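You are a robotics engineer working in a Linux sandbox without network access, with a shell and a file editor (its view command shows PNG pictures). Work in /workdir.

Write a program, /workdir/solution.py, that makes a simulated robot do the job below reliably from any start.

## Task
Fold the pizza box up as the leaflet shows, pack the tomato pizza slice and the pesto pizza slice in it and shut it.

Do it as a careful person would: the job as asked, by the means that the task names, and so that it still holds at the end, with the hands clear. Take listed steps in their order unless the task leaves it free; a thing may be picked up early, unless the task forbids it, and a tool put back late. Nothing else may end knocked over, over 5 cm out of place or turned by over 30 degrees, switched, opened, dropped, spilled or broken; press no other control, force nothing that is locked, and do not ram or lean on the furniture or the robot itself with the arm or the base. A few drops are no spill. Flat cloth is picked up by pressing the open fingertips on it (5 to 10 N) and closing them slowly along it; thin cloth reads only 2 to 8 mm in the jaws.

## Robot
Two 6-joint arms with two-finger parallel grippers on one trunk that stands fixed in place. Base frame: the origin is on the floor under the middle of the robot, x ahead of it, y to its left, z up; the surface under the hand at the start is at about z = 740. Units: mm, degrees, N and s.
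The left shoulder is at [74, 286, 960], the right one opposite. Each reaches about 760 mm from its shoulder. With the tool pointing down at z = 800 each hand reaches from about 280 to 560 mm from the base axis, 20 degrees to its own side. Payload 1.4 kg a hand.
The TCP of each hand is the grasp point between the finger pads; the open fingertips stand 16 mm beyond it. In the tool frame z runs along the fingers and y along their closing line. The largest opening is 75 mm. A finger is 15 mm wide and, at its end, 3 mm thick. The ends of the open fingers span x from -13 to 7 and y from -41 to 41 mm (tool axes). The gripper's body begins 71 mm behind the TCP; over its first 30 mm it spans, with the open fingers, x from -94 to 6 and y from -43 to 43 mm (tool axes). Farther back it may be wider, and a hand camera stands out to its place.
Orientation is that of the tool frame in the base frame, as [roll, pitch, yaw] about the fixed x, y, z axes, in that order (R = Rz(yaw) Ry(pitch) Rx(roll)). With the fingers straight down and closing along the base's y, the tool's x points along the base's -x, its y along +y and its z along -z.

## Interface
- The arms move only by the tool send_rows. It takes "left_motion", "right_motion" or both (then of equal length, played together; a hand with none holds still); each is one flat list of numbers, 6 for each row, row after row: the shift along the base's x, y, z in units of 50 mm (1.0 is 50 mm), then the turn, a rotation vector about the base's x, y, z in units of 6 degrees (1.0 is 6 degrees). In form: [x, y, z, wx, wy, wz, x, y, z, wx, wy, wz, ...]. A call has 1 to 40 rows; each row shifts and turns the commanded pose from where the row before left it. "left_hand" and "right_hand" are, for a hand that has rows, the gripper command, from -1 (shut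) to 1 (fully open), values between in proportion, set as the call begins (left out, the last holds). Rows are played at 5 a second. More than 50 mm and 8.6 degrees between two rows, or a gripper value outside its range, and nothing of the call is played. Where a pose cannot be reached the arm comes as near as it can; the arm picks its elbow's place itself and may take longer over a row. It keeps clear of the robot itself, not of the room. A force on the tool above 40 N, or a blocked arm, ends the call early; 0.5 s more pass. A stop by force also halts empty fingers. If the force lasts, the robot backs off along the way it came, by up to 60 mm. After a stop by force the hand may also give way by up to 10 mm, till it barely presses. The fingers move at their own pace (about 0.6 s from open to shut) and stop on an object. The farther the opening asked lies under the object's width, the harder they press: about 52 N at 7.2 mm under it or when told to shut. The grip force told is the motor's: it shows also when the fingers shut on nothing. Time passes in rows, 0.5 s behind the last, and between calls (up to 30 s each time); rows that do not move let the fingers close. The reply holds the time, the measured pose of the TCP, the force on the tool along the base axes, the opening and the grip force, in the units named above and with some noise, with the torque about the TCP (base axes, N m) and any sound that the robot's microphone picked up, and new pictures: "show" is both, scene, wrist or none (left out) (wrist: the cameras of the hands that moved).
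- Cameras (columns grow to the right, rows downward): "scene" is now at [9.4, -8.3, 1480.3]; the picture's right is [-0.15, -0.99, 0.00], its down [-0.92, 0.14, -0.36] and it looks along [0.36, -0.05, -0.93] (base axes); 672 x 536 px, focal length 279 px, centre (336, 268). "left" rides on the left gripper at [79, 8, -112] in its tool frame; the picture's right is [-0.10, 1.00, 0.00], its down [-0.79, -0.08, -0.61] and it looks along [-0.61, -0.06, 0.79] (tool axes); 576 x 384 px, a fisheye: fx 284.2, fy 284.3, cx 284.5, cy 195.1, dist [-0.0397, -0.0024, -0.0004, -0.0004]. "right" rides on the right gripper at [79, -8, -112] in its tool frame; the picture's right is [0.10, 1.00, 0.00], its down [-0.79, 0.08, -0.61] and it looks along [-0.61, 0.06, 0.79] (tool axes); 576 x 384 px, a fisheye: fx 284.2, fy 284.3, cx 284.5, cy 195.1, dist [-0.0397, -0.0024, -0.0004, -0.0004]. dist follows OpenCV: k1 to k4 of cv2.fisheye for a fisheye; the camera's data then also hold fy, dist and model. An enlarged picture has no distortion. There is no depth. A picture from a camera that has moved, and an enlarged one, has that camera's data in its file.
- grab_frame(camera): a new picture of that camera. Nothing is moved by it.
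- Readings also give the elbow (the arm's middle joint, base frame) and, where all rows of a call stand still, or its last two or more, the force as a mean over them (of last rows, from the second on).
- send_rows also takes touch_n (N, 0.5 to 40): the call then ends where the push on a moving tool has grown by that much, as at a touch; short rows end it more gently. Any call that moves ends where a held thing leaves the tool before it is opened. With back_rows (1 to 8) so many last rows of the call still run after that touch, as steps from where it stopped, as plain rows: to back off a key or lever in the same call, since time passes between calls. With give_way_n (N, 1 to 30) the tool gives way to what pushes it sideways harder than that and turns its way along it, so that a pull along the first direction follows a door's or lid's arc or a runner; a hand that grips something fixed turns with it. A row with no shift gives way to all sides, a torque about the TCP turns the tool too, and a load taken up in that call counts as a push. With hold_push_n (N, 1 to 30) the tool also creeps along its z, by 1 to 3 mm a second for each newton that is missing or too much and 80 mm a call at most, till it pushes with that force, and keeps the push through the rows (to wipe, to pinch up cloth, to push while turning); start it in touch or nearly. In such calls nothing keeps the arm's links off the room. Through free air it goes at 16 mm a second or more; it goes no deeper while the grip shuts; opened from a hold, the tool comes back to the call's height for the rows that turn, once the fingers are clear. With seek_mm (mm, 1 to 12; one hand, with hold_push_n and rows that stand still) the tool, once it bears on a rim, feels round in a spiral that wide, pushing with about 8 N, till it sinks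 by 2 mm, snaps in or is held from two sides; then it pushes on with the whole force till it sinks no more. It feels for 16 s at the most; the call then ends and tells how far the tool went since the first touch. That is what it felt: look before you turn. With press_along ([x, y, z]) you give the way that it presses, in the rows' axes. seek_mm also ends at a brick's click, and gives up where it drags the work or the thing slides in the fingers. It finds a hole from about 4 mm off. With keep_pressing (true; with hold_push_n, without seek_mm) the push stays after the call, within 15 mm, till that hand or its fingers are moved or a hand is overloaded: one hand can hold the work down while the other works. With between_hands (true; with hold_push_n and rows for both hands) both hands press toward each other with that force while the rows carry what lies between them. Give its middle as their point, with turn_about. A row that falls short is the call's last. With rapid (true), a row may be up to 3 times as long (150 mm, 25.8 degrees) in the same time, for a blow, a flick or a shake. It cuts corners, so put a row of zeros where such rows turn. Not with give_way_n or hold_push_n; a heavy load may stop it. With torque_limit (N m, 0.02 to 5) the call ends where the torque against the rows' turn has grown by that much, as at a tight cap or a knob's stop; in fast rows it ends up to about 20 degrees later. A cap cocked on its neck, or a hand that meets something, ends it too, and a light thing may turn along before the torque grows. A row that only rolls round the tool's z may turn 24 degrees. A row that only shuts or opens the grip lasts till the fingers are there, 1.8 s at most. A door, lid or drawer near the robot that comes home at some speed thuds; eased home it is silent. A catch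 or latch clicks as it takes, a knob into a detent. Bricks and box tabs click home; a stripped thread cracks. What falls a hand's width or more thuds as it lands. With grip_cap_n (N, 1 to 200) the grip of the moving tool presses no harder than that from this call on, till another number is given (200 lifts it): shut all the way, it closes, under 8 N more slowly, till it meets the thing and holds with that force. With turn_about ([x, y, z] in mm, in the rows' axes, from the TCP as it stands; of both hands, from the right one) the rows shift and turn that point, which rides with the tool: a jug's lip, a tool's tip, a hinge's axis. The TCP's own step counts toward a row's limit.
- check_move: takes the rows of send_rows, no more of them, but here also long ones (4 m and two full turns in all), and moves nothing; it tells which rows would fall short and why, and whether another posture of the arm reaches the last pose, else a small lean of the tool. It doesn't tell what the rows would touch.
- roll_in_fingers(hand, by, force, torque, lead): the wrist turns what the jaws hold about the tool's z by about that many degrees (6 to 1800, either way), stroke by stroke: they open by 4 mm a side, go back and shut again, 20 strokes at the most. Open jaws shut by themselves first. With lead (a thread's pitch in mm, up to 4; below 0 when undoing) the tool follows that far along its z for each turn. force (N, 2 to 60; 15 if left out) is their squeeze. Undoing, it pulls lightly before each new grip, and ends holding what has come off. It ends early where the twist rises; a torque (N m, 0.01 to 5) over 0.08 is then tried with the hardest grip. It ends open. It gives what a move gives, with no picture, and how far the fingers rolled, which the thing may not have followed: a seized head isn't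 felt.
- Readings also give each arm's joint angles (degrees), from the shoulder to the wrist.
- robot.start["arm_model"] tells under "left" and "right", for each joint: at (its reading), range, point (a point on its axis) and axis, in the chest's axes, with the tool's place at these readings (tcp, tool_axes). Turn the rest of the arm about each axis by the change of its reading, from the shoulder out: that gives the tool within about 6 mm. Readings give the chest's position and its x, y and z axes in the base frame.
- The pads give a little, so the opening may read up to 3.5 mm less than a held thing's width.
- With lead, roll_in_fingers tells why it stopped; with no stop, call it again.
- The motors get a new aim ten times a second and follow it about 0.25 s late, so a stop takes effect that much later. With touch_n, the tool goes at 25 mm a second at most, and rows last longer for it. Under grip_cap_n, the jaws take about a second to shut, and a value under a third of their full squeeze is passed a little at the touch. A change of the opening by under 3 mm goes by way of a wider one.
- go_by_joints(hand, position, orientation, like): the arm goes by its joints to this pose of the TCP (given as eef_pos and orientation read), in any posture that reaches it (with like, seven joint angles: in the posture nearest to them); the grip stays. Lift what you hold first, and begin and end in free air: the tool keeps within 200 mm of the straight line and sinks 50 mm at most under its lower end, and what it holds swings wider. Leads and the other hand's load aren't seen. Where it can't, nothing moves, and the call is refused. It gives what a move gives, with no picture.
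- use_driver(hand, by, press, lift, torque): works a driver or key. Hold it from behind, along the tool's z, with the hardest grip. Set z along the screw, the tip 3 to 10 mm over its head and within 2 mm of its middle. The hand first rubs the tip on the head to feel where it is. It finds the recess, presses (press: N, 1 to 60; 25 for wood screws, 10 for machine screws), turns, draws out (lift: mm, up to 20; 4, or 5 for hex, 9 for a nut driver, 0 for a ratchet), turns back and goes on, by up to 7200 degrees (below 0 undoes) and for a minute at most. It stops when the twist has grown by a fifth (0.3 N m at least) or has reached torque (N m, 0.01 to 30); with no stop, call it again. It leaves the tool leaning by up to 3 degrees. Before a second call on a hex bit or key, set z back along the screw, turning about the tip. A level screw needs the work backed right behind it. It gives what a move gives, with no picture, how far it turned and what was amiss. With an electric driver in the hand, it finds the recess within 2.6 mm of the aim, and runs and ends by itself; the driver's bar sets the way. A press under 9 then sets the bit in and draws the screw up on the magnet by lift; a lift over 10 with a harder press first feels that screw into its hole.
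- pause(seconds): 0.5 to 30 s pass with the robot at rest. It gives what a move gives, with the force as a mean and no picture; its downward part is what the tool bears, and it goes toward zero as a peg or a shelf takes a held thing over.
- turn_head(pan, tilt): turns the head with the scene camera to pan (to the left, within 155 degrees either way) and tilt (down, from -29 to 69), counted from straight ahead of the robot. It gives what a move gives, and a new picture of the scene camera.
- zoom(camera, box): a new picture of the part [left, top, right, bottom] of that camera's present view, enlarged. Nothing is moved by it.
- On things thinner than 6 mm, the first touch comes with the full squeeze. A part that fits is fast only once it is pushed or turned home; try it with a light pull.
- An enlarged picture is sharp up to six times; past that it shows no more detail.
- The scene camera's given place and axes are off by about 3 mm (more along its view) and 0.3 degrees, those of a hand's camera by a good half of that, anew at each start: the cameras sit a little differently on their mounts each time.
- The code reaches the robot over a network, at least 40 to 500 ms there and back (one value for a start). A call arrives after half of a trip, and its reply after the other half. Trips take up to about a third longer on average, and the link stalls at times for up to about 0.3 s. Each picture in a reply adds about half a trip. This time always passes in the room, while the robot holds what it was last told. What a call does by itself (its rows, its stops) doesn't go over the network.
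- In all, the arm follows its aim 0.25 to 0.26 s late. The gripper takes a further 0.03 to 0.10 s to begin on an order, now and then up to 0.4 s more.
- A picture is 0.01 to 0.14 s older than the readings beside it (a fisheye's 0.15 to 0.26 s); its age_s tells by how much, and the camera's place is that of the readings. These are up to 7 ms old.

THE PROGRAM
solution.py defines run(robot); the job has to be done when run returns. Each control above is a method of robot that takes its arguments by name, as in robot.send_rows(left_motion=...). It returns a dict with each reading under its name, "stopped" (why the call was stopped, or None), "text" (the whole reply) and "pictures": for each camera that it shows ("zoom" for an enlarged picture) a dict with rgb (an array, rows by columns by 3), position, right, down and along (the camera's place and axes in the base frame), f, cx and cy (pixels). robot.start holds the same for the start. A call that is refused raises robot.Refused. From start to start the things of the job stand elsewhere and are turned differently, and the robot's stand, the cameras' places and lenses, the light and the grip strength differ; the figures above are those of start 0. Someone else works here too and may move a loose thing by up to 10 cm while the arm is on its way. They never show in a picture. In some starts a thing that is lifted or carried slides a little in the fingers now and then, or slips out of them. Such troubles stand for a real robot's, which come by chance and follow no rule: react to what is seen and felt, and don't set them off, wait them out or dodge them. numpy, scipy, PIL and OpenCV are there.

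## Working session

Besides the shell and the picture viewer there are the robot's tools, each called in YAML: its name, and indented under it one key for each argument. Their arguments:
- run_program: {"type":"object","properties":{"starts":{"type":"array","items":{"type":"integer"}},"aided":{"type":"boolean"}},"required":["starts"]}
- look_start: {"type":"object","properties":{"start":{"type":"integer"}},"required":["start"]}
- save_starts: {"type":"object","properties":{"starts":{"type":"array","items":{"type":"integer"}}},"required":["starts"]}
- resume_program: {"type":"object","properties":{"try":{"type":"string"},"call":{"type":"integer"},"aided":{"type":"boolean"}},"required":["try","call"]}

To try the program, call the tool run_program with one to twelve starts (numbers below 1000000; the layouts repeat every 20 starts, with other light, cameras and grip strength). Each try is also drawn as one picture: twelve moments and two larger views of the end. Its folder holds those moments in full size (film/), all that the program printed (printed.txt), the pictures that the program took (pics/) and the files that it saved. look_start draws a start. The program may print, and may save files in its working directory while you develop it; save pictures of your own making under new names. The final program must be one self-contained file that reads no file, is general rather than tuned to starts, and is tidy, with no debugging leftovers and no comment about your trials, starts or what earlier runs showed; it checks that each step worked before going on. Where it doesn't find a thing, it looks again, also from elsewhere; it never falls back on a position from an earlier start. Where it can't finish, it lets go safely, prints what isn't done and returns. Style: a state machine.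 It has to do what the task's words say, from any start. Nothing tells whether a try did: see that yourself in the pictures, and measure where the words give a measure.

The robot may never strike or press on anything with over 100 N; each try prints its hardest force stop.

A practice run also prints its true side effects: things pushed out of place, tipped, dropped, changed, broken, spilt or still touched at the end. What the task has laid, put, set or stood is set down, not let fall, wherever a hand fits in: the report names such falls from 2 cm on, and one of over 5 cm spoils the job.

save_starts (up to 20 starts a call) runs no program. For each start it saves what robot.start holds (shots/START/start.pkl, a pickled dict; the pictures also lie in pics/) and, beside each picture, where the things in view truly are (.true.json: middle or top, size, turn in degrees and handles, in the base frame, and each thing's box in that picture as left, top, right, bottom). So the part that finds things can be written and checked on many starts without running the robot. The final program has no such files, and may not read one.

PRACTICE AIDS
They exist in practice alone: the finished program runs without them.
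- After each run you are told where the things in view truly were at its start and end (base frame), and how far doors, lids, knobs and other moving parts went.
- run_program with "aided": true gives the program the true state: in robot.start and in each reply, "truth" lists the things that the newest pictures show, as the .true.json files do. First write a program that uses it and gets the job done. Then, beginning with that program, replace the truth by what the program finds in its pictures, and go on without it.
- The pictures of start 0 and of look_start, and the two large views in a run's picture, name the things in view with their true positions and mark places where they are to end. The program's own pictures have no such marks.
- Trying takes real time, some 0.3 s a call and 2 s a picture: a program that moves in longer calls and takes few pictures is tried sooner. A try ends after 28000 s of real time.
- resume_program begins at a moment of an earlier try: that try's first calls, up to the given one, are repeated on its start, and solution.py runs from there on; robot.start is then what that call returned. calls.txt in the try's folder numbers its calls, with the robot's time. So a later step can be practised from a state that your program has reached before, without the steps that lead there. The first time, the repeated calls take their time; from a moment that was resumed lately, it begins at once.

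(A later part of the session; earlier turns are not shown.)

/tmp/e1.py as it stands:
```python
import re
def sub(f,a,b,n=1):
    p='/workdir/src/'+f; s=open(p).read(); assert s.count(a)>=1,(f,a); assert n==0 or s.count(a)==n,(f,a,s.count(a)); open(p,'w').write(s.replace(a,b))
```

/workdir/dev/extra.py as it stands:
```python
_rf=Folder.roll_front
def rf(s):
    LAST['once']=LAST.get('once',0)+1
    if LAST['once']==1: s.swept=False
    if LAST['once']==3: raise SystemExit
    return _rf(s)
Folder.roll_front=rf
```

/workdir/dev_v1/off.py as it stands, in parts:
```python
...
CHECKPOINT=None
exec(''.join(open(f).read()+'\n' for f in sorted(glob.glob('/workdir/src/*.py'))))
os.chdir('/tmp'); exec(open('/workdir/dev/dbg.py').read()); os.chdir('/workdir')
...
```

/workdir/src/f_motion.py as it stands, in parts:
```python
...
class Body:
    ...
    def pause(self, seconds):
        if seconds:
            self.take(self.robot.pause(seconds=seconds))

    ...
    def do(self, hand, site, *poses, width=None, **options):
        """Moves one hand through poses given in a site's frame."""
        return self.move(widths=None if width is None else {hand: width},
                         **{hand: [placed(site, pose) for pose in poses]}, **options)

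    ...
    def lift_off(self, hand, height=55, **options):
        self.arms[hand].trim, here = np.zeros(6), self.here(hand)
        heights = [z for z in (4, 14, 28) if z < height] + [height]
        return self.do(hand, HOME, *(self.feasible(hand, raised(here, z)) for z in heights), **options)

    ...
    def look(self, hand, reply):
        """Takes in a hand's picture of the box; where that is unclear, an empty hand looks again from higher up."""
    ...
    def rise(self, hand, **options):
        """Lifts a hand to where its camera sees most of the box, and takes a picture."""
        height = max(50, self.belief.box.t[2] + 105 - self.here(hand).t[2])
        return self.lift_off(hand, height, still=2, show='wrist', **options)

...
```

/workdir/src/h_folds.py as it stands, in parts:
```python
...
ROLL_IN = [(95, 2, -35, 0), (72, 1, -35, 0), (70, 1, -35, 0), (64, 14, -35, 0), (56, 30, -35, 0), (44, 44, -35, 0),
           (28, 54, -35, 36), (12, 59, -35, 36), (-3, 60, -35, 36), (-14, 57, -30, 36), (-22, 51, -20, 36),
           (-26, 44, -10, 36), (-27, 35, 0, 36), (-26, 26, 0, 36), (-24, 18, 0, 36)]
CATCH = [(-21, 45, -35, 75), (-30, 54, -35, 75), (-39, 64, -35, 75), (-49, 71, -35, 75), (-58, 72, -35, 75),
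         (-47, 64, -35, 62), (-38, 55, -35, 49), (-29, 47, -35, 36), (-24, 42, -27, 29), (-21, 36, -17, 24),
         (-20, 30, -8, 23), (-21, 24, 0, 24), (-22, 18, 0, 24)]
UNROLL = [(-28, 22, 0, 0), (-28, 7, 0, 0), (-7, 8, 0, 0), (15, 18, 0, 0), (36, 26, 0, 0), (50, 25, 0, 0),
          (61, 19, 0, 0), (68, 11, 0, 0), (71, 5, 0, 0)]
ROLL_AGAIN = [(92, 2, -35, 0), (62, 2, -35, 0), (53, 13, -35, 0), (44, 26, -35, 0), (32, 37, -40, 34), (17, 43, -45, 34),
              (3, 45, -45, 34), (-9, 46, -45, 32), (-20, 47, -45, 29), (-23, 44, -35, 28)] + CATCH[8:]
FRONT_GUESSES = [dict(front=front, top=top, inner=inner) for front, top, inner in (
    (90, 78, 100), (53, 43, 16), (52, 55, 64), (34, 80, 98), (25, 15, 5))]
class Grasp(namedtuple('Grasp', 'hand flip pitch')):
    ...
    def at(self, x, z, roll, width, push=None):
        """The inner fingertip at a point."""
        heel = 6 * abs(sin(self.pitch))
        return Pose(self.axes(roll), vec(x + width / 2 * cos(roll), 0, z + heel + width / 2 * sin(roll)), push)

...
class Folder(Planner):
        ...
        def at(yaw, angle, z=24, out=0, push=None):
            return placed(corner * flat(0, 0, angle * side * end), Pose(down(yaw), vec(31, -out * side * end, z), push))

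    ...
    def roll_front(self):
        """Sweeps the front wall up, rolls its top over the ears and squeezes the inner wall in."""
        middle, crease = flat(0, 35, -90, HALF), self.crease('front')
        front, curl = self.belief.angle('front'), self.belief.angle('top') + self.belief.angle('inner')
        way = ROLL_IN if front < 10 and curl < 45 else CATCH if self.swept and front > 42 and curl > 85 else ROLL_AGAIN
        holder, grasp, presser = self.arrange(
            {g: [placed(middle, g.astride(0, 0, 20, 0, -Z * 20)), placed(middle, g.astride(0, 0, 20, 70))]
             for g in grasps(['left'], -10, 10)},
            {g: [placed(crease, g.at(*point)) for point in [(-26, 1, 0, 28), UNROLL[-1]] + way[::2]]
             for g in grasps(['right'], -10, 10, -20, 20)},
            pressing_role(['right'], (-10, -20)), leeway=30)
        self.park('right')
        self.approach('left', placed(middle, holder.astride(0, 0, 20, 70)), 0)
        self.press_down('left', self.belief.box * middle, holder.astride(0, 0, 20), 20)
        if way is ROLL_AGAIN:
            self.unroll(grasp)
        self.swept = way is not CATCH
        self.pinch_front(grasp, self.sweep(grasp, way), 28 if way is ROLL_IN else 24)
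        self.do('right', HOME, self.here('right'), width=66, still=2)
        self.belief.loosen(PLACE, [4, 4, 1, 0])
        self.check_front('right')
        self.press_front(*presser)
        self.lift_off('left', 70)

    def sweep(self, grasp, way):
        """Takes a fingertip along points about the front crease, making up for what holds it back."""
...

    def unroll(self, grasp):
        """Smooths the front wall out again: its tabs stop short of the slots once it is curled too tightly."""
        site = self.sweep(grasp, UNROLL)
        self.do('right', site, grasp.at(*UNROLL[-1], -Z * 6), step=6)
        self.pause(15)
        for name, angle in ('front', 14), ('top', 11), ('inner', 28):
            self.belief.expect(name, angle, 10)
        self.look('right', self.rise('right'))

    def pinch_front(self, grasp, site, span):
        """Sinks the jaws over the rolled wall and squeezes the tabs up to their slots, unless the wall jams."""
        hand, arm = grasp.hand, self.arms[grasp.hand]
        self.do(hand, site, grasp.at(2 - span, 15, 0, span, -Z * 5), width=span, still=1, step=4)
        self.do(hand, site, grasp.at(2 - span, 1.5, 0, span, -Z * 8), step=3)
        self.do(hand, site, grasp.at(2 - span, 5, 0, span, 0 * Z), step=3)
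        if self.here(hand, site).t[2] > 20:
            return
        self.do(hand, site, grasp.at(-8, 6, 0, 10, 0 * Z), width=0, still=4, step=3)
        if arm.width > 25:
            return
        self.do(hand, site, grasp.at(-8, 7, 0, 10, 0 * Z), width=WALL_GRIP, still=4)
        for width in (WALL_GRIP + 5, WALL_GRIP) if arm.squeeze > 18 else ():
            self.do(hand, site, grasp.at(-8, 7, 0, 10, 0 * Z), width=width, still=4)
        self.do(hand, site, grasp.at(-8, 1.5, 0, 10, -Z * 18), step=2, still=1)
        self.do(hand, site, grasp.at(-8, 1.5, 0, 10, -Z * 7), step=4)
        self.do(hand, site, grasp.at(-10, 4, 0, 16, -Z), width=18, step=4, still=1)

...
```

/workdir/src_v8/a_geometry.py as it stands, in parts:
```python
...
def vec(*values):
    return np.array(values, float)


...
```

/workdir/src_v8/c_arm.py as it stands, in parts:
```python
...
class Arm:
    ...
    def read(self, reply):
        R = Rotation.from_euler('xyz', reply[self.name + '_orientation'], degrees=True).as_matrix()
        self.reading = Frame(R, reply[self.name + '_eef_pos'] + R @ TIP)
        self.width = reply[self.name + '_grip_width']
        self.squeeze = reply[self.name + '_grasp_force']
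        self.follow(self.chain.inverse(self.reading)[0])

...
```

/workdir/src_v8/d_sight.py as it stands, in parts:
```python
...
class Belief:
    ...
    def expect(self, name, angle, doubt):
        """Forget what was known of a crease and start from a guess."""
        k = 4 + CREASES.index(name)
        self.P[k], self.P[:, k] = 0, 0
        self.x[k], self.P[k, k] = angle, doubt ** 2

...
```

```bash
cd /workdir; python3 - <<'PY'
exec(open('/tmp/e1.py').read())
f='h_folds.py'
s=open('/workdir/src/'+f).read()
a=s.index('ROLL_AGAIN = '); b=s.index('FRONT_GUESSES = ')
s=s[:a]+'''STAND_UP = [(92, 2, -35, 0), (60, 2, -35, 0), (50, 11, -35, 0), (39, 19, -35, 0), (24, 25, -35, 0), (12, 27, -35, 0),
            (4, 28, -35, 0), (2, 28, -35, 0)]
ROLL_AGAIN = [(50, 32, -35, 0), (32, 41, -35, 0), (17, 48, -35, 0), (6, 51, -35, 22), (-4, 51, -38, 26),
              (-12, 50, -38, 26), (-19, 47, -35, 26), (-21, 42, -27, 26)] + CATCH[9:]
'''+s[b:]
open('/workdir/src/'+f,'w').write(s)
sub(f,'''        self.look('right', self.rise('right'))

    def pinch''','''        self.look('right', self.rise('right'))
        site = self.sweep(grasp, STAND_UP)
        self.do('right', site, grasp.at(*STAND_UP[-1], -X * 7), step=6)
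        self.pause(15)
        self.do('right', site, grasp.at(*STAND_UP[-1], 0 * X), grasp.at(*ROLL_AGAIN[0]), step=8)
        self.belief.expect('front', 52, 8)
        self.lift_off('right', 43)

    def pinch''')
PY
python3 mk.py dev lid_edges runs/080_start46/cp_front_wall_254.pkl runs/080_start47/cp_front_wall_298.pkl; sed -i 's/==3: raise/==2: raise/' dev/extra.py;  python3 mk.py dev lid_edges runs/080_start46/cp_front_wall_254.pkl runs/080_start47/cp_front_wall_298.pkl
```

```text
(no output)
```

resume_program:
  try: "080_start46"
  call: 254
  aided: true

```text
start 46: the program ran to its end; ended at 951 s after 54 calls; force stops 0; side effects: none; picture: runs/087_start46/film.png
truly, at the start (base frame, mm): pizza box middle [356.0, 120.0, 741.0], turned 1.0 degrees; tomato pizza slice middle [458.0, -245.0, 763.0], turned -113.0 degrees; pizza box inside top [356.0, 122.0, 743.0], turned 1.0 degrees; pesto pizza slice middle [547.0, -290.0, 763.0], turned -120.0 degrees; pizza box left side middle [256.0, 119.0, 741.0], turned to 0.0 degrees (shut 90.0, open 0.0); pizza box front wall middle [358.0, 15.0, 741.0], turned to -0.0 degrees (shut 90.0, open 0.0); pizza box left front ear middle [258.0, 13.0, 741.0], turned to 0.0 degrees (shut 90.0, open 0.0); pizza box wall top middle [358.0, -7.0, 741.0], turned to 0.0 degrees (shut 90.0, open 0.0); pizza box back wall middle [354.0, 226.0, 741.0], turned to -0.0 degrees (shut 90.0, open 0.0); pizza box inner wall middle [358.0, -28.0, 741.0], turned to 0.0 degrees (shut 90.0, open 0.0); pizza box right side middle [456.0, 122.0, 741.0], turned to 0.0 degrees (shut 90.0, open 0.0); pizza box left back ear middle [255.0, 223.0, 741.0], turned to 0.0 degrees (shut 90.0, open 0.0); pizza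 box right front ear middle [457.0, 16.0, 741.0], turned to 0.0 degrees (shut 90.0, open 0.0); pizza box right back ear middle [454.0, 226.0, 741.0], turned to 0.0 degrees (shut 90.0, open 0.0); slim beaker middle [400.0, -790.0, 796.0], turned -90.0 degrees; pizza box lid middle [353.0, 326.0, 741.0], turned to 0.0 degrees (shut 90.0, open 0.0)
truly, at the end (base frame, mm): pizza box middle [345.0, 112.0, 741.0], turned 1.0 degrees; tomato pizza slice middle [458.0, -245.0, 763.0], turned -113.0 degrees; pizza box inside top [345.0, 114.0, 743.0], turned 1.0 degrees; pesto pizza slice middle [547.0, -290.0, 763.0], turned -120.0 degrees; pizza box left back ear middle [283.0, 195.0, 761.0], turned to 88.7 degrees (shut 90.0, open 0.0); pizza box left side middle [262.0, 111.0, 760.0], turned to 86.9 degrees (shut 90.0, open 0.0); pizza box right back ear middle [404.0, 197.0, 760.0], turned to 88.2 degrees (shut 90.0, open 0.0); pizza box back wall middle [344.0, 217.0, 742.0], turned to 0.0 degrees (shut 90.0, open 0.0); pizza box inner wall middle [346.0, 17.0, 789.0], turned to 34.0 degrees (shut 90.0, open 0.0); pizza box right side middle [426.0, 113.0, 760.0], turned to 90.6 degrees (shut 90.0, open 0.0); pizza box left front ear middle [286.0, 27.0, 761.0], turned to 88.1 degrees (shut 90.0, open 0.0); pizza box wall top middle [346.0, 3.0, 774.0], turned to 51.9 degrees (shut 90.0, open 0.0); pizza box lid middle [343.0, 317.0, 742.0], turned to -0.0 degrees (shut 90.0, open 0.0); pizza box front wall middle [346.0, 14.0, 756.0], turned to 51.0 degrees (shut 90.0, open 0.0); pizza box left lid wing middle [252.0, 319.0, 742.0], turned to 0.0 degrees (shut 90.0, open 0.0); pizza box right front ear middle [405.0, 29.0, 760.0], turned to 88.1 degrees (shut 90.0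, open 0.0)
truly, parts that move: pizza box left side turns from 90 (shut) to 0 (open) degrees: 0 at the start, 0 to 89.4 on the way, 86.9 at the end; pizza box front wall turns from 90 (shut) to 0 (open) degrees: -0 at the start, -0 to 90.9 on the way, 51 at the end; pizza box left front ear turns from 90 (shut) to 0 (open) degrees: 0 at the start, 0 to 91.1 on the way, 88.1 at the end; pizza box wall top turns from 90 (shut) to 0 (open) degrees: 0 at the start, -4.7 to 93.6 on the way, 51.9 at the end; pizza box back wall turns from 90 (shut) to 0 (open) degrees: -0 at the start, -0 to 0.2 on the way, 0 at the end; pizza box inner wall turns from 90 (shut) to 0 (open) degrees: 0 at the start, 0 to 78.8 on the way, 34 at the end; pizza box right side turns from 90 (shut) to 0 (open) degrees: 0 at the start, 0 to 91 on the way, 90.6 at the end; pizza box left back ear turns from 90 (shut) to 0 (open) degrees: 0 at the start, 0 to 88.8 on the way, 88.7 at the end
front_wall: the front wall has not stayed rolled in
```

```bash
cd /workdir; sh V 087_start46 268 340 front,top,inner | grep -v "LOOK\|let_go\|press_down\|views" | sed 's/ l\[[^]]*\] w[0-9.]* g[0-9]* F\[[^]]*\] W[0-9]*//; s/T([^)]*)//' | head -50
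```

```text
268 unroll r[0 -157 1] w0.0 g42 F[0 0 -4] W2  inner=4 top=-5
269 rise r[-1 -156 106] w0.0 g42 F[0 0 0] W1  front=14 inner=24 top=10
270 travel r[2 -179 48] w0.0 g42 F[0 0 1] W0  front=14 inner=24
271 sweep r[-1 -144 3] w0.0 g42 F[0 -1 1] W1  front=14 inner=24
272 sweep r[1 -139 11] w0.0 g42 F[0 0 0] W2  front=16 inner=26
273 sweep r[-1 -128 19] w0.0 g42 F[0 1 0] W1  front=22 inner=31
274 sweep r[-2 -121 23] w0.0 g43 F[0 5 -3] W5  front=28 inner=31
275 sweep r[-3 -115 24] w0.0 g42 F[0 12 -9] W13  front=31 inner=31
276 sweep r[-4 -101 28] w0.0 g42 F[1 16 -12] W20  front=40 inner=30
277 sweep r[0 -77 40] w0.0 g42 F[1 8 -8] W11  front=91 inner=26
278 unroll r[-1 -69 46] w0.0 g42 F[1 4 -2] W2  front=82 inner=34
279 unroll r[2 -65 49] w0.0 g42 F[1 3 -2] W1  front=73 inner=42
280 unroll r[0 -135 35] w0.0 g42 F[0 0 1] W1  front=36 inner=39
281 unroll r[1 -134 80] w0.0 g42 F[0 1 -1] W1  front=36 inner=39
282 travel r[1 -137 78] w0.0 g42 F[0 0 0] W1  front=36 inner=39 top=42
283 sweep r[1 -117 44] w0.0 g42 F[0 0 0] W1  front=36 inner=39 top=42
284 sweep r[3 -105 51] w0.0 g42 F[0 1 -1] W2  front=36 inner=39 top=42
285 sweep r[3 -102 50] w22.2 g1 F[0 1 -2] W1  front=44 inner=41 top=44
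286 sweep r[4 -94 46] w25.9 g0 F[0 1 0] W2  front=50 inner=46 top=48
287 sweep r[3 -89 46] w25.9 g0 F[0 3 -3] W5  front=58 inner=41 top=48
288 sweep r[2 -72 51] w26.1 g0 F[1 3 -4] W4  front=82 inner=40 top=48
289 sweep r[2 -68 48] w26.1 g0 F[1 4 -7] W6  front=86 inner=40 top=51
290 sweep r[1 -64 44] w23.2 g0 F[1 2 -10] W9  front=90 inner=40 top=60
291 sweep r[4 -65 41] w23.1 g0 F[1 2 -13] W11  front=90 inner=40 top=67
292 sweep r[3 -63 37] w23.2 g0 F[1 1 -19] W16  front=90 inner=40 top=85
293 sweep r[3 -64 35] w23.1 g0 F[1 0 -20] W18  front=90 inner=40 top=93
294 pinch_front r[3 -66 37] w23.2 g0 F[1 0 -13] W12  front=87 inner=39 top=92
295 pinch_front r[3 -66 36] w23.2 g0 F[1 2 -21] W18  front=87 inner=37 top=94
296 pinch_front r[3 -66 37] w23.2 g0 F[1 1 -12] W11  front=86 inner=37 top=92
297 roll_front r[3 -66 43] w66.1 g0 F[0 1 -1] W1  front=52 inner=34 top=53
298 rise r[2 -65 105] w66.1 g0 F[0 0 0] W1  front=51 inner=34 top=52
303 travel r[5 -68 108] w66.1 g0 F[0 0 0] W0  front=51 inner=34 top=52
304 travel 
306 travel r[-55 -32 190] w66.1 g0 F[0 0 -1] W1  front=51 inner=34 top=52
307 travel 
308 travel  front=51 inner=34 top=52
```

```bash
cd /workdir; python3 - <<'PY'
exec(open('/tmp/e1.py').read())
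f='h_folds.py'
s=open('/workdir/src/'+f).read()
a=s.index('CATCH = '); b=s.index('FRONT_GUESSES = ')
s=s[:a]+'''CATCH = [(-21, 45, -35, 75), (-30, 54, -35, 75), (-39, 64, -35, 75), (-49, 71, -35, 75), (-58, 72, -35, 75),
         (-44, 68, -43, 61), (-30, 61, -48, 46), (-24, 51, -45, 34), (-23, 43, -33, 28), (-21, 35, -18, 24),
         (-21, 29, -8, 23), (-21, 24, 0, 24), (-22, 18, 0, 24)]
UNROLL = [(-28, 22, 0, 0), (-28, 7, 0, 0), (-7, 8, 0, 0), (15, 18, 0, 0), (36, 26, 0, 0), (50, 25, 0, 0),
          (61, 19, 0, 0), (68, 11, 0, 0), (71, 5, 0, 0)]
STAND_UP = [(92, 2, -35, 0), (62, 4, -35, 0), (49, 13, -35, 0), (44, 23, -35, 0), (36, 32, -35, 0), (26, 39, -35, 0),
            (14, 43, -35, 0), (2, 44, -35, 0), (-4, 43, -30, 0)]
'''+s[b:]
a=s.index('    def unroll(self'); b=s.index('    def pinch_front(')
s=s[:a]+'''    def curl_afresh(self, grasp):
        """Smooths the front wall out and curls it anew: curled too tightly, its tabs stop short of the slots."""
        for way, push, angles in ((UNROLL, vec(0, 0, -6), (14, 11, 26)), (STAND_UP, vec(-7, 0, -14), (52, 42, 40))):
            site = self.sweep(grasp, way)
            self.do(grasp.hand, site, grasp.at(*way[-1], push), step=6)
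            self.pause(15)
            for name, angle in zip(('front', 'top', 'inner'), angles):
                self.belief.expect(name, angle, 10)
            self.look(grasp.hand, self.rise(grasp.hand))

'''+s[b:]
open('/workdir/src/'+f,'w').write(s)
sub(f,"        way = ROLL_IN if front < 10 and curl < 45 else CATCH if self.swept and front > 42 and curl > 85 else ROLL_AGAIN\n","        way = ROLL_IN if front < 10 and curl < 45 else CATCH\n")
sub(f,'''        if way is ROLL_AGAIN:
            self.unroll(grasp)
        self.swept = way is not CATCH
''','''        if way is CATCH and not (self.swept and front > 42 and curl > 70):
            self.curl_afresh(grasp)
        self.swept = way is ROLL_IN
''')
PY
sed -i 's/unroll/curl_afresh/' FR; python3 mk.py dev lid_edges runs/080_start46/cp_front_wall_254.pkl runs/080_start47/cp_front_wall_298.pkl
```

```text
(no output)
```

resume_program:
  try: "080_start46"
  call: 254
  aided: true

```text
start 46: the program ran to its end; ended at 958 s after 59 calls; force stops 0; side effects: none; picture: runs/088_start46/film.png
truly, at the start (base frame, mm): pizza box middle [356.0, 120.0, 741.0], turned 1.0 degrees; tomato pizza slice middle [458.0, -245.0, 763.0], turned -113.0 degrees; pizza box inside top [356.0, 122.0, 743.0], turned 1.0 degrees; pesto pizza slice middle [547.0, -290.0, 763.0], turned -120.0 degrees; pizza box left side middle [256.0, 119.0, 741.0], turned to 0.0 degrees (shut 90.0, open 0.0); pizza box front wall middle [358.0, 15.0, 741.0], turned to -0.0 degrees (shut 90.0, open 0.0); pizza box left front ear middle [258.0, 13.0, 741.0], turned to 0.0 degrees (shut 90.0, open 0.0); pizza box wall top middle [358.0, -7.0, 741.0], turned to 0.0 degrees (shut 90.0, open 0.0); pizza box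 back wall middle [354.0, 226.0, 741.0], turned to -0.0 degrees (shut 90.0, open 0.0); pizza box inner wall middle [358.0, -28.0, 741.0], turned to 0.0 degrees (shut 90.0, open 0.0); pizza box right side middle [456.0, 122.0, 741.0], turned to 0.0 degrees (shut 90.0, open 0.0); pizza box left back ear middle [255.0, 223.0, 741.0], turned to 0.0 degrees (shut 90.0, open 0.0); pizza box right front ear middle [457.0, 16.0, 741.0], turned to 0.0 degrees (shut 90.0, open 0.0); pizza box right back ear middle [454.0, 226.0, 741.0], turned to 0.0 degrees (shut 90.0, open 0.0); slim beaker middle [400.0, -790.0, 796.0], turned -90.0 degrees; pizza box lid middle [353.0, 326.0, 741.0], turned to 0.0 degrees (shut 90.0, open 0.0)
truly, at the end (base frame, mm): pizza box middle [345.0, 112.0, 742.0], turned 1.0 degrees; tomato pizza slice middle [458.0, -245.0, 763.0], turned -113.0 degrees; pizza box inside top [345.0, 113.0, 743.0], turned 1.0 degrees; pesto pizza slice middle [547.0, -290.0, 763.0], turned -120.0 degrees; pizza box left back ear middle [283.0, 195.0, 761.0], turned to 88.7 degrees (shut 90.0, open 0.0); pizza box left side middle [263.0, 111.0, 760.0], turned to 86.5 degrees (shut 90.0, open 0.0); pizza box right back ear middle [405.0, 196.0, 760.0], turned to 88.2 degrees (shut 90.0, open 0.0); pizza box back wall middle [344.0, 217.0, 741.0], turned to -0.0 degrees (shut 90.0, open 0.0); pizza box right side middle [427.0, 112.0, 760.0], turned to 90.6 degrees (shut 90.0, open 0.0); pizza box inner wall middle [346.0, 8.0, 794.0], turned to 39.4 degrees (shut 90.0, open 0.0); pizza box left front ear middle [286.0, 28.0, 761.0], turned to 89.5 degrees (shut 90.0, open 0.0); pizza box wall top middle [346.0, 1.0, 774.0], turned to 22.1 degrees (shut 90.0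, open 0.0); pizza box lid middle [344.0, 317.0, 741.0], turned to 0.0 degrees (shut 90.0, open 0.0); pizza box front wall middle [346.0, 13.0, 756.0], turned to 52.0 degrees (shut 90.0, open 0.0); pizza box right front ear middle [405.0, 28.0, 760.0], turned to 88.1 degrees (shut 90.0, open 0.0); pizza box left lid wing middle [253.0, 319.0, 742.0], turned to 0.0 degrees (shut 90.0, open 0.0)
truly, parts that move: pizza box left side turns from 90 (shut) to 0 (open) degrees: 0 at the start, 0 to 86.9 on the way, 86.5 at the end; pizza box front wall turns from 90 (shut) to 0 (open) degrees: -0 at the start, -0 to 90.7 on the way, 52 at the end; pizza box left front ear turns from 90 (shut) to 0 (open) degrees: 0 at the start, 0 to 90.5 on the way, 89.5 at the end; pizza box wall top turns from 90 (shut) to 0 (open) degrees: 0 at the start, -4.7 to 46.9 on the way, 22.1 at the end; pizza box back wall turns from 90 (shut) to 0 (open) degrees: -0 at the start, -0 to 0.2 on the way, -0 at the end; pizza box inner wall turns from 90 (shut) to 0 (open) degrees: 0 at the start, 0 to 78.8 on the way, 39.4 at the end; pizza box right side turns from 90 (shut) to 0 (open) degrees: 0 at the start, 0 to 91 on the way, 90.6 at the end; pizza box left back ear turns from 90 (shut) to 0 (open) degrees: 0 at the start, 0 to 88.8 on the way, 88.7 at the end
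front_wall: the front wall has not stayed rolled in
```

```bash
cd /workdir; sh V 088_start46 268 340 front,top,inner | grep -v "LOOK\|let_go\|press_down\|views" | sed 's/ l\[[^]]*\] w[0-9.]* g[0-9]* F\[[^]]*\] W[0-9]*//; s/T([^)]*)//' | head -50
```

```text
268 curl_afresh r[-1 -160 0] w0.0 g43 F[0 0 -4] W3  inner=4 top=-5
269 rise r[-1 -160 107] w0.0 g42 F[0 0 0] W1  front=14 inner=24 top=10
270 travel r[0 -179 47] w0.0 g42 F[0 0 1] W1  front=14 inner=24
271 sweep r[0 -146 4] w0.0 g42 F[0 0 1] W1  front=14 inner=24
272 sweep r[0 -139 13] w0.0 g43 F[0 0 0] W1  front=17 inner=26
273 sweep r[-2 -132 21] w0.0 g42 F[0 0 1] W2  front=21 inner=30
274 sweep r[-1 -126 32] w0.0 g42 F[0 1 0] W2  front=31 inner=30
275 sweep r[0 -117 38] w0.0 g42 F[0 2 -1] W1  front=42 inner=34
276 sweep r[0 -104 44] w0.0 g42 F[0 3 -1] W4  front=58 inner=39
277 sweep r[0 -90 47] w0.0 g43 F[0 3 -1] W4  front=76 inner=39
278 sweep r[-2 -84 46] w0.0 g42 F[0 2 -1] W4  front=83 inner=39
279 curl_afresh r[-3 -76 39] w0.0 g42 F[0 3 -10] W8  front=91 inner=44
280 curl_afresh r[-3 -76 39] w0.0 g43 F[0 3 -10] W8  front=91 inner=45
281 rise r[-1 -74 106] w0.0 g42 F[0 1 -1] W1  front=52 inner=40 top=22
282 travel r[-1 -98 69] w74.9 g0 F[0 0 1] W1  front=52 inner=40 top=22
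283 sweep r[0 -87 35] w74.9 g0 F[0 1 0] W2  front=52 inner=40 top=22
284 sweep r[0 -81 41] w74.9 g0 F[0 0 0] W0  front=52 inner=40 top=22
285 sweep r[2 -74 48] w74.9 g1 F[0 1 0] W2  front=55 inner=40 top=22
286 sweep r[1 -65 51] w75.0 g1 F[0 3 0] W2  front=70 inner=40 top=22
287 sweep r[-2 -62 49] w61.1 g1 F[1 2 2] W3  front=86 inner=39 top=22
288 sweep r[-1 -67 51] w46.6 g1 F[1 2 3] W1  front=90 inner=39 top=22
289 sweep r[-3 -70 49] w34.4 g1 F[0 3 2] W4  front=90 inner=39 top=22
290 sweep r[2 -72 47] w27.4 g0 F[0 3 -1] W2  front=91 inner=40 top=25
291 sweep r[2 -72 42] w23.6 g1 F[0 3 -3] W5  front=91 inner=49 top=36
292 sweep r[2 -72 39] w23.6 g0 F[0 3 -7] W9  front=91 inner=55 top=42
293 sweep r[1 -73 35] w23.6 g1 F[0 3 -10] W10  front=91 inner=60 top=46
294 sweep r[-1 -71 34] w23.6 g1 F[0 3 -16] W15  front=91 inner=61 top=46
295 pinch_front r[-1 -72 34] w23.6 g0 F[0 1 -12] W11  front=90 inner=62 top=46
296 pinch_front r[-1 -73 33] w23.5 g0 F[0 2 -19] W19  front=89 inner=62 top=47
297 pinch_front r[-1 -72 34] w23.6 g0 F[0 2 -11] W10  front=89 inner=62 top=47
298 roll_front r[-3 -74 35] w66.4 g0 F[0 0 0] W1  front=57 inner=40 top=23
299 rise r[-4 -72 106] w66.4 g0 F[0 0 1] W0  front=52 inner=40
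308 travel r[-10 -68 168] w74.8 g0 F[0 0 1] W1  front=52 inner=39
309 travel 
311 travel r[-58 -33 190] w74.8 g0 F[0 0 -1] W1  front=52 inner=39
312 travel 
313 travel  front=52 inner=39 top=22
```

```bash
cd /workdir; ls; ls dev; wc -l src/*; cat dev/extra.py
```

```text
FR
L
S
ST
V
b.sh
dev
dev_v1
geo.py
m.png
mk.py
mont.py
pics
rect.py
runs
shots
solution.py
src
src_v1
src_v2
src_v3
src_v4
src_v5
src_v6
src_v7
src_v8
start0
t
dbg.py
e1.py
e2.py
e3.py
e4.py
extra.py
lib0.py
map.py
model.py
off.py
r1.py
sl.py
t1.py
t2.py
t3.py
t4.py
t5.py
t6.py
t7.py
t8.py
t9.py
tf.py
trace.py
track0.py
w1.py
w2.py
x1.py
y1.py
y2.py
y3.py
z1.py
z2.py
z3.py
z4.py
z5.py
z6.py
z7.py
z8.py
z9.py
zc.py
zlib.py
zs.py
zv.py
  100 src/a_geometry.py
   97 src/b_blank.py
  193 src/c_arm.py
  390 src/d_sight.py
   60 src/e_room.py
   50 src/e_slices.py
  212 src/f_motion.py
  132 src/g_places.py
  322 src/h_folds.py
  126 src/i_lid.py
  178 src/j_pack.py
  124 src/k_job.py
 1984 total
_rf=Folder.roll_front
def rf(s):
    LAST['once']=LAST.get('once',0)+1
    if LAST['once']==1: s.swept=False
    if LAST['once']==2: raise SystemExit
    return _rf(s)
Folder.roll_front=rf
```

```bash
cd /workdir; cat src/h_folds.py
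```

```text
# --------------------------------------------------------------------------- folding

LENGTH = {'side': 36.5, 'wing': 29.0, 'flap': 28.6, 'top': 40.3}
STROKE_PRESS, STROKE_PULL, STROKE_ROLL = 22, 3.5, 24
SPARE, WALL_GRIP = 5, 7.8
EDGE_GRIPS, EDGE_SPOTS = (15, 20, 18, 22), (0, 12, -6)
ROLL_IN = [(95, 2, -35, 0), (72, 1, -35, 0), (70, 1, -35, 0), (64, 14, -35, 0), (56, 30, -35, 0), (44, 44, -35, 0),
           (28, 54, -35, 36), (12, 59, -35, 36), (-3, 60, -35, 36), (-14, 57, -30, 36), (-22, 51, -20, 36),
           (-26, 44, -10, 36), (-27, 35, 0, 36), (-26, 26, 0, 36), (-24, 18, 0, 36)]
CATCH = [(-21, 45, -35, 75), (-30, 54, -35, 75), (-39, 64, -35, 75), (-49, 71, -35, 75), (-58, 72, -35, 75),
         (-44, 68, -43, 61), (-30, 61, -48, 46), (-24, 51, -45, 34), (-23, 43, -33, 28), (-21, 35, -18, 24),
         (-21, 29, -8, 23), (-21, 24, 0, 24), (-22, 18, 0, 24)]
UNROLL = [(-28, 22, 0, 0), (-28, 7, 0, 0), (-7, 8, 0, 0), (15, 18, 0, 0), (36, 26, 0, 0), (50, 25, 0, 0),
          (61, 19, 0, 0), (68, 11, 0, 0), (71, 5, 0, 0)]
STAND_UP = [(92, 2, -35, 0), (62, 4, -35, 0), (49, 13, -35, 0), (44, 23, -35, 0), (36, 32, -35, 0), (26, 39, -35, 0),
            (14, 43, -35, 0), (2, 44, -35, 0), (-4, 43, -30, 0)]
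FRONT_GUESSES = [dict(front=front, top=top, inner=inner) for front, top, inner in (
    (90, 78, 100), (53, 43, 16), (52, 55, 64), (34, 80, 98), (25, 15, 5))]


class Grasp(namedtuple('Grasp', 'hand flip pitch')):
    """Hand poses with the jaws across a crease.

    In a crease's frame the origin is on the hinge, +x points to the panel that is folded and
    +z up. A positive roll leans the hand the way the panel folds.
    """

    def axes(self, roll):
        return turn(-Y, roll) @ turn(X, self.pitch) @ down(-90 * self.flip)

    def at(self, x, z, roll, width, push=None):
        """The inner fingertip at a point."""
        heel = 6 * abs(sin(self.pitch))
        return Pose(self.axes(roll), vec(x + width / 2 * cos(roll), 0, z + heel + width / 2 * sin(roll)), push)

    def astride(self, x, width, roll, height=0.0, push=None, share=1.0):
        """The inner fingertip over the card, or pushing on it with a share of the push."""
        pose = self.at(x, HALF + height + 3 * sin(max(roll, 0)), roll, width, push)
        return pose._replace(at=-self.flip * Y * width / 2 * share)


def grasps(hands, *pitches):
    return [Grasp(hand, flip, pitch) for pitch in (0, *pitches) for hand in hands for flip in (1, -1)]


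def outer_face(radius, angle):
    """A point on the underside of a folded panel, from the top of the card at its hinge."""
    return vec(radius * cos(angle) + HALF * sin(angle), radius * sin(angle) - HALF * cos(angle) - HALF)


def stance(length, angle):
    """The inner fingertip's place and the roll at which open jaws just span a panel's edge."""
    edge = outer_face(length, angle)
    depth = min(20, edge[1] + 3)
    inner = max(-50, edge[0] - math.sqrt(70 ** 2 + depth ** 2 - edge[1] ** 2))
    way = edge - (inner, 0)
    roll = bearing(*way) - math.degrees(math.asin(depth / np.linalg.norm(way)))
    return inner, roll - 0.5 if angle < 15 else max(roll, 0)


def over_front(yaw, lean, z, press=None):
    return Pose(down(yaw, lean), vec(0, -81, z), None if press is None else -Z * press)


def pressing_role(hands, leans):
    return {(hand, yaw, lean): [over_front(yaw, lean, 40, 18), over_front(yaw, lean, 65)]
            for lean in leans for hand in hands for yaw in (90, -90)}


class Folder(Planner):
    """Makes the folds."""

    def __init__(self, robot):
        super().__init__(robot)
        self.firmness, self.swept = 1, False

    def crease(self, name, along=0):
        """A crease's frame in the box frame."""
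        panel = PANELS[name]
        axes = np.array([np.cross(Z, panel.axis), -panel.axis, Z]).T
        return self.belief.panel(panel.parent) * Frame(axes, panel.hinge - panel.axis * along)

    def tilt(self, name):
        """How far a panel's free edge has come up."""
        return self.belief.angle(name) + (name == 'top') * 0.83 * self.belief.angle('inner')

    def fold(self, name, wanted, least, goal=None, hold=0):
        """Strokes a panel until it stays up; card springs back, so it is bent on to a goal."""
        count, self.firmness = 0, 1
        while name not in self.belief.finished and self.tilt(name) < least - np.clip(count - 6, 0, 5):
            if count == 14:
                raise Trouble('the %s does not stay up' % name)
            angle = self.tilt(name)
            bent = self.stroke(name, goal, hold, count * (angle < 10))
            if bent and angle > wanted - 25:
                goal = min(170, goal + 6)
            elif bent and self.tilt(name) < min(angle + 8, 55):
                self.belief.expect(name, 0, 12)
            count += 1
        if goal and name not in self.belief.finished:
            self.belief.finish(name, min(self.tilt(name), wanted))

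    def stance(self, name):
        return stance(LENGTH[name.strip('+-')], self.tilt(name))

    def stroke_role(self, name, along=0):
        inner, roll = self.stance(name)
        push, crease = vec(-STROKE_PULL, 0, -STROKE_PRESS), self.crease(name, along)
        return {g: [placed(crease, pose) for pose in (
            g.astride(inner, 40, STROKE_ROLL, 0, push, 1.4), g.astride(inner, OPEN, roll, 0, push),
            g.astride(inner + SPARE, OPEN, roll, 8), g.astride(inner + SPARE, OPEN, roll, 45))]
            for g in grasps(HANDS, -10, 10)}

    def stroke(self, name, goal, hold, attempt):
        """One finger holds the card down inside the crease, the other draws the panel's edge up."""
        along, grip = EDGE_SPOTS[attempt % 3], EDGE_GRIPS[attempt % 4]

        def hover(height):
            inner, roll = self.stance(name)
            return placed(self.crease(name, along), grasp.astride(inner + SPARE, OPEN, roll, height))

        role = self.stroke_role(name, along)
        if 'wing' in name and self.tilt(name) < 10 and attempt % 5 < 4:
            upright = {grasp: poses for grasp, poses in role.items() if not grasp.pitch}
            role = upright if self.best_spot([upright])[0] >= FAIR else role
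        grasp = self.arrange(role)
        hand = grasp.hand
        self.approach(hand, hover(45), OPEN)
        self.look(hand, self.do(hand, self.belief.box, hover(8), step=12, still=2, show='wrist'))
        angle, arm = self.tilt(name), self.arms[hand]
        try:
            over = bent = self.draw_up(name, grasp, self.belief.box * self.crease(name, along), goal, hold, grip)
            self.firmness = min(1, self.firmness + 0.04)
        except Trouble:
            bent, over = False, goal and angle > 20 and arm.width < 42
            self.firmness = max(0.7, self.firmness - 0.1)
            self.do(hand, HOME, self.feasible(hand, self.here(hand)), width=arm.width + 15, cap=200)
        self.lift_off(hand, 14)
        self.belief.loosen(PLACE, [14, 14, 3, 0])
        children = [child for child in CREASES if PANELS[child].parent == name]
        self.belief.unsettle(children, 16 if over and goal > 140 else 8)
        if name == 'top':
            self.belief.unsettle([name], 5)
        else:
            self.belief.expect(name, max(angle, 0.6 * (goal - 15)) if over else angle + 12, 19)
        self.look(hand, self.rise(hand, width=OPEN))
        if goal and self.tilt(name) > 84:
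            self.belief.loosen(PLACE, [8, 8, 2, 0])
            self.belief.unsettle([name], 6)
            self.belief.update(hand, self.overlook(hand, self.belief.box(50 * Y)))
        return bent

    def draw_up(self, name, grasp, site, goal, hold, grip):
        """The stroke itself. Returns whether it has bent the panel on to the goal."""
        hand, arm = grasp.hand, self.arms[grasp.hand]
        length, angle, (inner, roll) = LENGTH[name.strip('+-')], self.tilt(name), self.stance(name)
        low, first, trim = angle < 15, angle < 10 or not goal, np.zeros(3)

        def pressing(width, press, share, pull=STROKE_PULL):
            push = vec(-pull, 0, -STROKE_PRESS * self.firmness * press) + trim * press
            return grasp.astride(inner, width, roll, 0, push, share)

        way_down = [grasp.astride(inner + SPARE, OPEN, roll, 4)]
        inner += SPARE * (angle < 10 and name != 'top')
        way_down += [grasp.astride(inner, OPEN, roll, height) for height in (3, -1)]
        self.do(hand, site, *way_down, pressing(OPEN, 0.7, 0.6 if low else 1, 0), step=5)
        self.do(hand, site, pressing(71, 0.8, 0.7 if low else 1, STROKE_PULL / 2), width=58, cap=5, still=2, step=5)
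        if angle < 4:
            inner = max(inner, (site.inverse() * self.belief.tool(hand))(-grasp.flip * Y * arm.width / 2)[0])
        pose = pressing(arm.width, 0.9, 0.85 if low else 1)
        self.do(hand, site, pose, step=6)
        trim = np.clip((pose.push - site.R.T @ arm.pushing()) * (1, 0, 1), -4, 4)
        end = outer_face(0.78 * length, goal or 0) - (inner, 0)
        if goal and angle > 55:
            roll = max(roll, min(STROKE_ROLL, bearing(-inner, 0.62 * length)))
            self.do(hand, site, pressing(arm.width, 1, 1.2), angle=3, step=8)
        self.do(hand, site, pressing(arm.width, 1, 0.9 if low else 1), still=2, step=5,
                width=length + 4 if first else np.linalg.norm(end), cap=15 if angle < 10 else 13.5)
        if goal and angle < 4 and grip > 15:
            rolls = roll + 4, roll + 4, roll + 6.5, roll + 9, roll + 13, 19
            caps = 15, grip, grip + 1, grip + 3, grip + 2, 15
        else:
            rolls = (9, 19) if first else (max(roll, 14), STROKE_ROLL)
            caps = (15, 15) if angle < 10 else (11, 8.5)
        for roll, cap in zip(rolls, caps):
            self.do(hand, site, pressing(arm.width - 1, 1, 1.4), cap=cap, angle=3, step=8)
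            if first and arm.squeeze < 3:
                break
        closed = max(np.linalg.norm(end), -inner) + 4
        if not first and closed <= arm.width < closed + 12:
            self.do(hand, site, pressing(arm.width - 6, 1, 1.4), cap=12, angle=3, step=8, still=1)
        bent = not first and angle > 16 and arm.width < closed
        if bent:
            self.do(hand, site, pressing(arm.width - 2, 1, 1.2), cap=22, angle=3, step=4, still=2)
            roll = min(STROKE_ROLL, bearing(*end))
            self.do(hand, site, pressing(np.linalg.norm(end), 0.8, 0.7, STROKE_PULL / 2), angle=3, step=4, still=1)
            self.pause(hold)
        width = min(OPEN, arm.width + 25)
        self.do(hand, site, pressing(width, 0.4, 1, 0), pressing(width, 0.2, 1, 0), width=width, cap=200, step=8)
        return bent

    def fold_ear(self, name):
        """Pinches an ear from above and turns it well past square about its upright crease."""
        side, end = (1 if name[-1] == '+' else -1), (1 if name.startswith('back') else -1)
        corner, goal = flat(81.5 * side, 83.2 * end, 90 * end), 150

        def at(yaw, angle, z=24, out=0, push=None):
            return placed(corner * flat(0, 0, angle * side * end), Pose(down(yaw), vec(31, -out * side * end, z), push))

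        angle = self.belief.angle(name)
        hand, yaw = self.arrange({(hand, yaw): [at(yaw, a) for a in np.linspace(goal, angle, 6)] + [at(yaw, angle, 60)]
                                  for hand in HANDS for yaw in (0, 180)})
        self.belief.unsettle([name], 16)
        self.approach(hand, at(yaw, angle, 58), 48)
        box, angle, out = self.belief.box, self.belief.angle(name), 26 * cos(self.belief.angle('side' + name[-1]))
        self.do(hand, box, at(yaw, angle, 48, out), at(yaw, angle, 24, out), step=12)
        self.do(hand, box, at(yaw, angle), width=0, still=3)
        if self.arms[hand].width < 0.8:
            self.belief.expect(name, max(-42, angle - 50) if angle > -25 else 65, 16)
            raise Trouble('the %s is not in the fingers' % name)
        self.do(hand, box, *(at(yaw, a, push=-Z * 5) for a in np.linspace(angle, goal, 20)[1:]), angle=8.5)
        self.pause(15)
        self.do(hand, box, *(at(yaw, a, push=-Z * 2) for a in np.linspace(goal, 100, 7)[1:]), angle=8.5)
        self.do(hand, HOME, self.here(hand), width=24)
        self.belief.loosen(PLACE, [10, 10, 3, 0])
        self.belief.expect(name, 87, 16)
        self.look(hand, self.rise(hand))
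        if self.belief.angle(name) < 60:
            raise Trouble('the %s does not stay in' % name)
        self.belief.finish(name, 87)

    def roll_front(self):
        """Sweeps the front wall up, rolls its top over the ears and squeezes the inner wall in."""
        middle, crease = flat(0, 35, -90, HALF), self.crease('front')
        front, curl = self.belief.angle('front'), self.belief.angle('top') + self.belief.angle('inner')
        way = ROLL_IN if front < 10 and curl < 45 else CATCH
        holder, grasp, presser = self.arrange(
            {g: [placed(middle, g.astride(0, 0, 20, 0, -Z * 20)), placed(middle, g.astride(0, 0, 20, 70))]
             for g in grasps(['left'], -10, 10)},
            {g: [placed(crease, g.at(*point)) for point in [(-26, 1, 0, 28), UNROLL[-1]] + way[::2]]
             for g in grasps(['right'], -10, 10, -20, 20)},
            pressing_role(['right'], (-10, -20)), leeway=30)
        self.park('right')
        self.approach('left', placed(middle, holder.astride(0, 0, 20, 70)), 0)
        self.press_down('left', self.belief.box * middle, holder.astride(0, 0, 20), 20)
        if way is CATCH and not (self.swept and front > 42 and curl > 70):
            self.curl_afresh(grasp)
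        self.swept = way is ROLL_IN
        self.pinch_front(grasp, self.sweep(grasp, way), 28 if way is ROLL_IN else 24)
        self.do('right', HOME, self.here('right'), width=66, still=2)
        self.belief.loosen(PLACE, [4, 4, 1, 0])
        self.check_front('right')
        self.press_front(*presser)
        self.lift_off('left', 70)

    def sweep(self, grasp, way):
        """Takes a fingertip along points about the front crease, making up for what holds it back."""
        crease = self.crease('front')
        self.approach(grasp.hand, placed(crease, raised(grasp.at(*way[0]), 43)), way[0][3])
        site = self.belief.box * crease
        self.do(grasp.hand, site, grasp.at(*way[0]), grasp.at(*way[1]), step=8)
        for point in way[2:]:
            push = site.R.T @ self.arms[grasp.hand].pushing() * (1, 0, 1)
            push *= min(1, 14 / np.linalg.norm(push))
            self.do(grasp.hand, site, grasp.at(*point, push), width=point[3], step=6, angle=4)
        return site

    def curl_afresh(self, grasp):
        """Smooths the front wall out and curls it anew: curled too tightly, its tabs stop short of the slots."""
        for way, push, angles in ((UNROLL, vec(0, 0, -6), (14, 11, 26)), (STAND_UP, vec(-7, 0, -14), (52, 42, 40))):
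            site = self.sweep(grasp, way)
            self.do(grasp.hand, site, grasp.at(*way[-1], push), step=6)
            self.pause(15)
            for name, angle in zip(('front', 'top', 'inner'), angles):
                self.belief.expect(name, angle, 10)
            self.look(grasp.hand, self.rise(grasp.hand))

    def pinch_front(self, grasp, site, span):
        """Sinks the jaws over the rolled wall and squeezes the tabs up to their slots, unless the wall jams."""
        hand, arm = grasp.hand, self.arms[grasp.hand]
        self.do(hand, site, grasp.at(2 - span, 15, 0, span, -Z * 5), width=span, still=1, step=4)
        self.do(hand, site, grasp.at(2 - span, 1.5, 0, span, -Z * 8), step=3)
        self.do(hand, site, grasp.at(2 - span, 5, 0, span, 0 * Z), step=3)
        if self.here(hand, site).t[2] > 20:
            return
        self.do(hand, site, grasp.at(-8, 6, 0, 10, 0 * Z), width=0, still=4, step=3)
        if arm.width > 25:
            return
        self.do(hand, site, grasp.at(-8, 7, 0, 10, 0 * Z), width=WALL_GRIP, still=4)
        for width in (WALL_GRIP + 5, WALL_GRIP) if arm.squeeze > 18 else ():
            self.do(hand, site, grasp.at(-8, 7, 0, 10, 0 * Z), width=width, still=4)
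        self.do(hand, site, grasp.at(-8, 1.5, 0, 10, -Z * 18), step=2, still=1)
        self.do(hand, site, grasp.at(-8, 1.5, 0, 10, -Z * 7), step=4)
        self.do(hand, site, grasp.at(-10, 4, 0, 16, -Z), width=18, step=4, still=1)

    def check_front(self, hand):
        reply = self.rise(hand)
        self.belief.decide(hand, Picture(reply['pictures'][hand]), FRONT_GUESSES)
        self.look(hand, reply)
        if not self.front_in():
            raise Trouble('the front wall has not stayed rolled in')

    def front_in(self):
        return self.belief.angle('front') > 75 and self.belief.angle('top') + self.belief.angle('inner') > 150

    def press_front(self, hand, *way):
        """Presses on the front wall's top until its tabs click into the slots."""
        self.approach(hand, over_front(*way, 65), 66)
        box = self.belief.box
        self.do(hand, box, over_front(*way, 52), step=8)
        self.reach(box, tries=2, **{hand: [over_front(*way, 44)]})
        for press in (10, 18, 24):
            self.do(hand, box, over_front(*way, 40, press), step=3)
            if press > 10 and self.heard.count('click') > 1:
                break
        self.do(hand, box, over_front(*way, 41, 0), step=6)
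        if self.heard.count('click') < 2:
            self.check_front(hand)
            raise Trouble('the tabs have not clicked home')
        self.lift_off(hand, 30)
        for name in ('front', 'top', 'inner', 'side-', 'side+'):
            self.belief.finish(name, 89)
```

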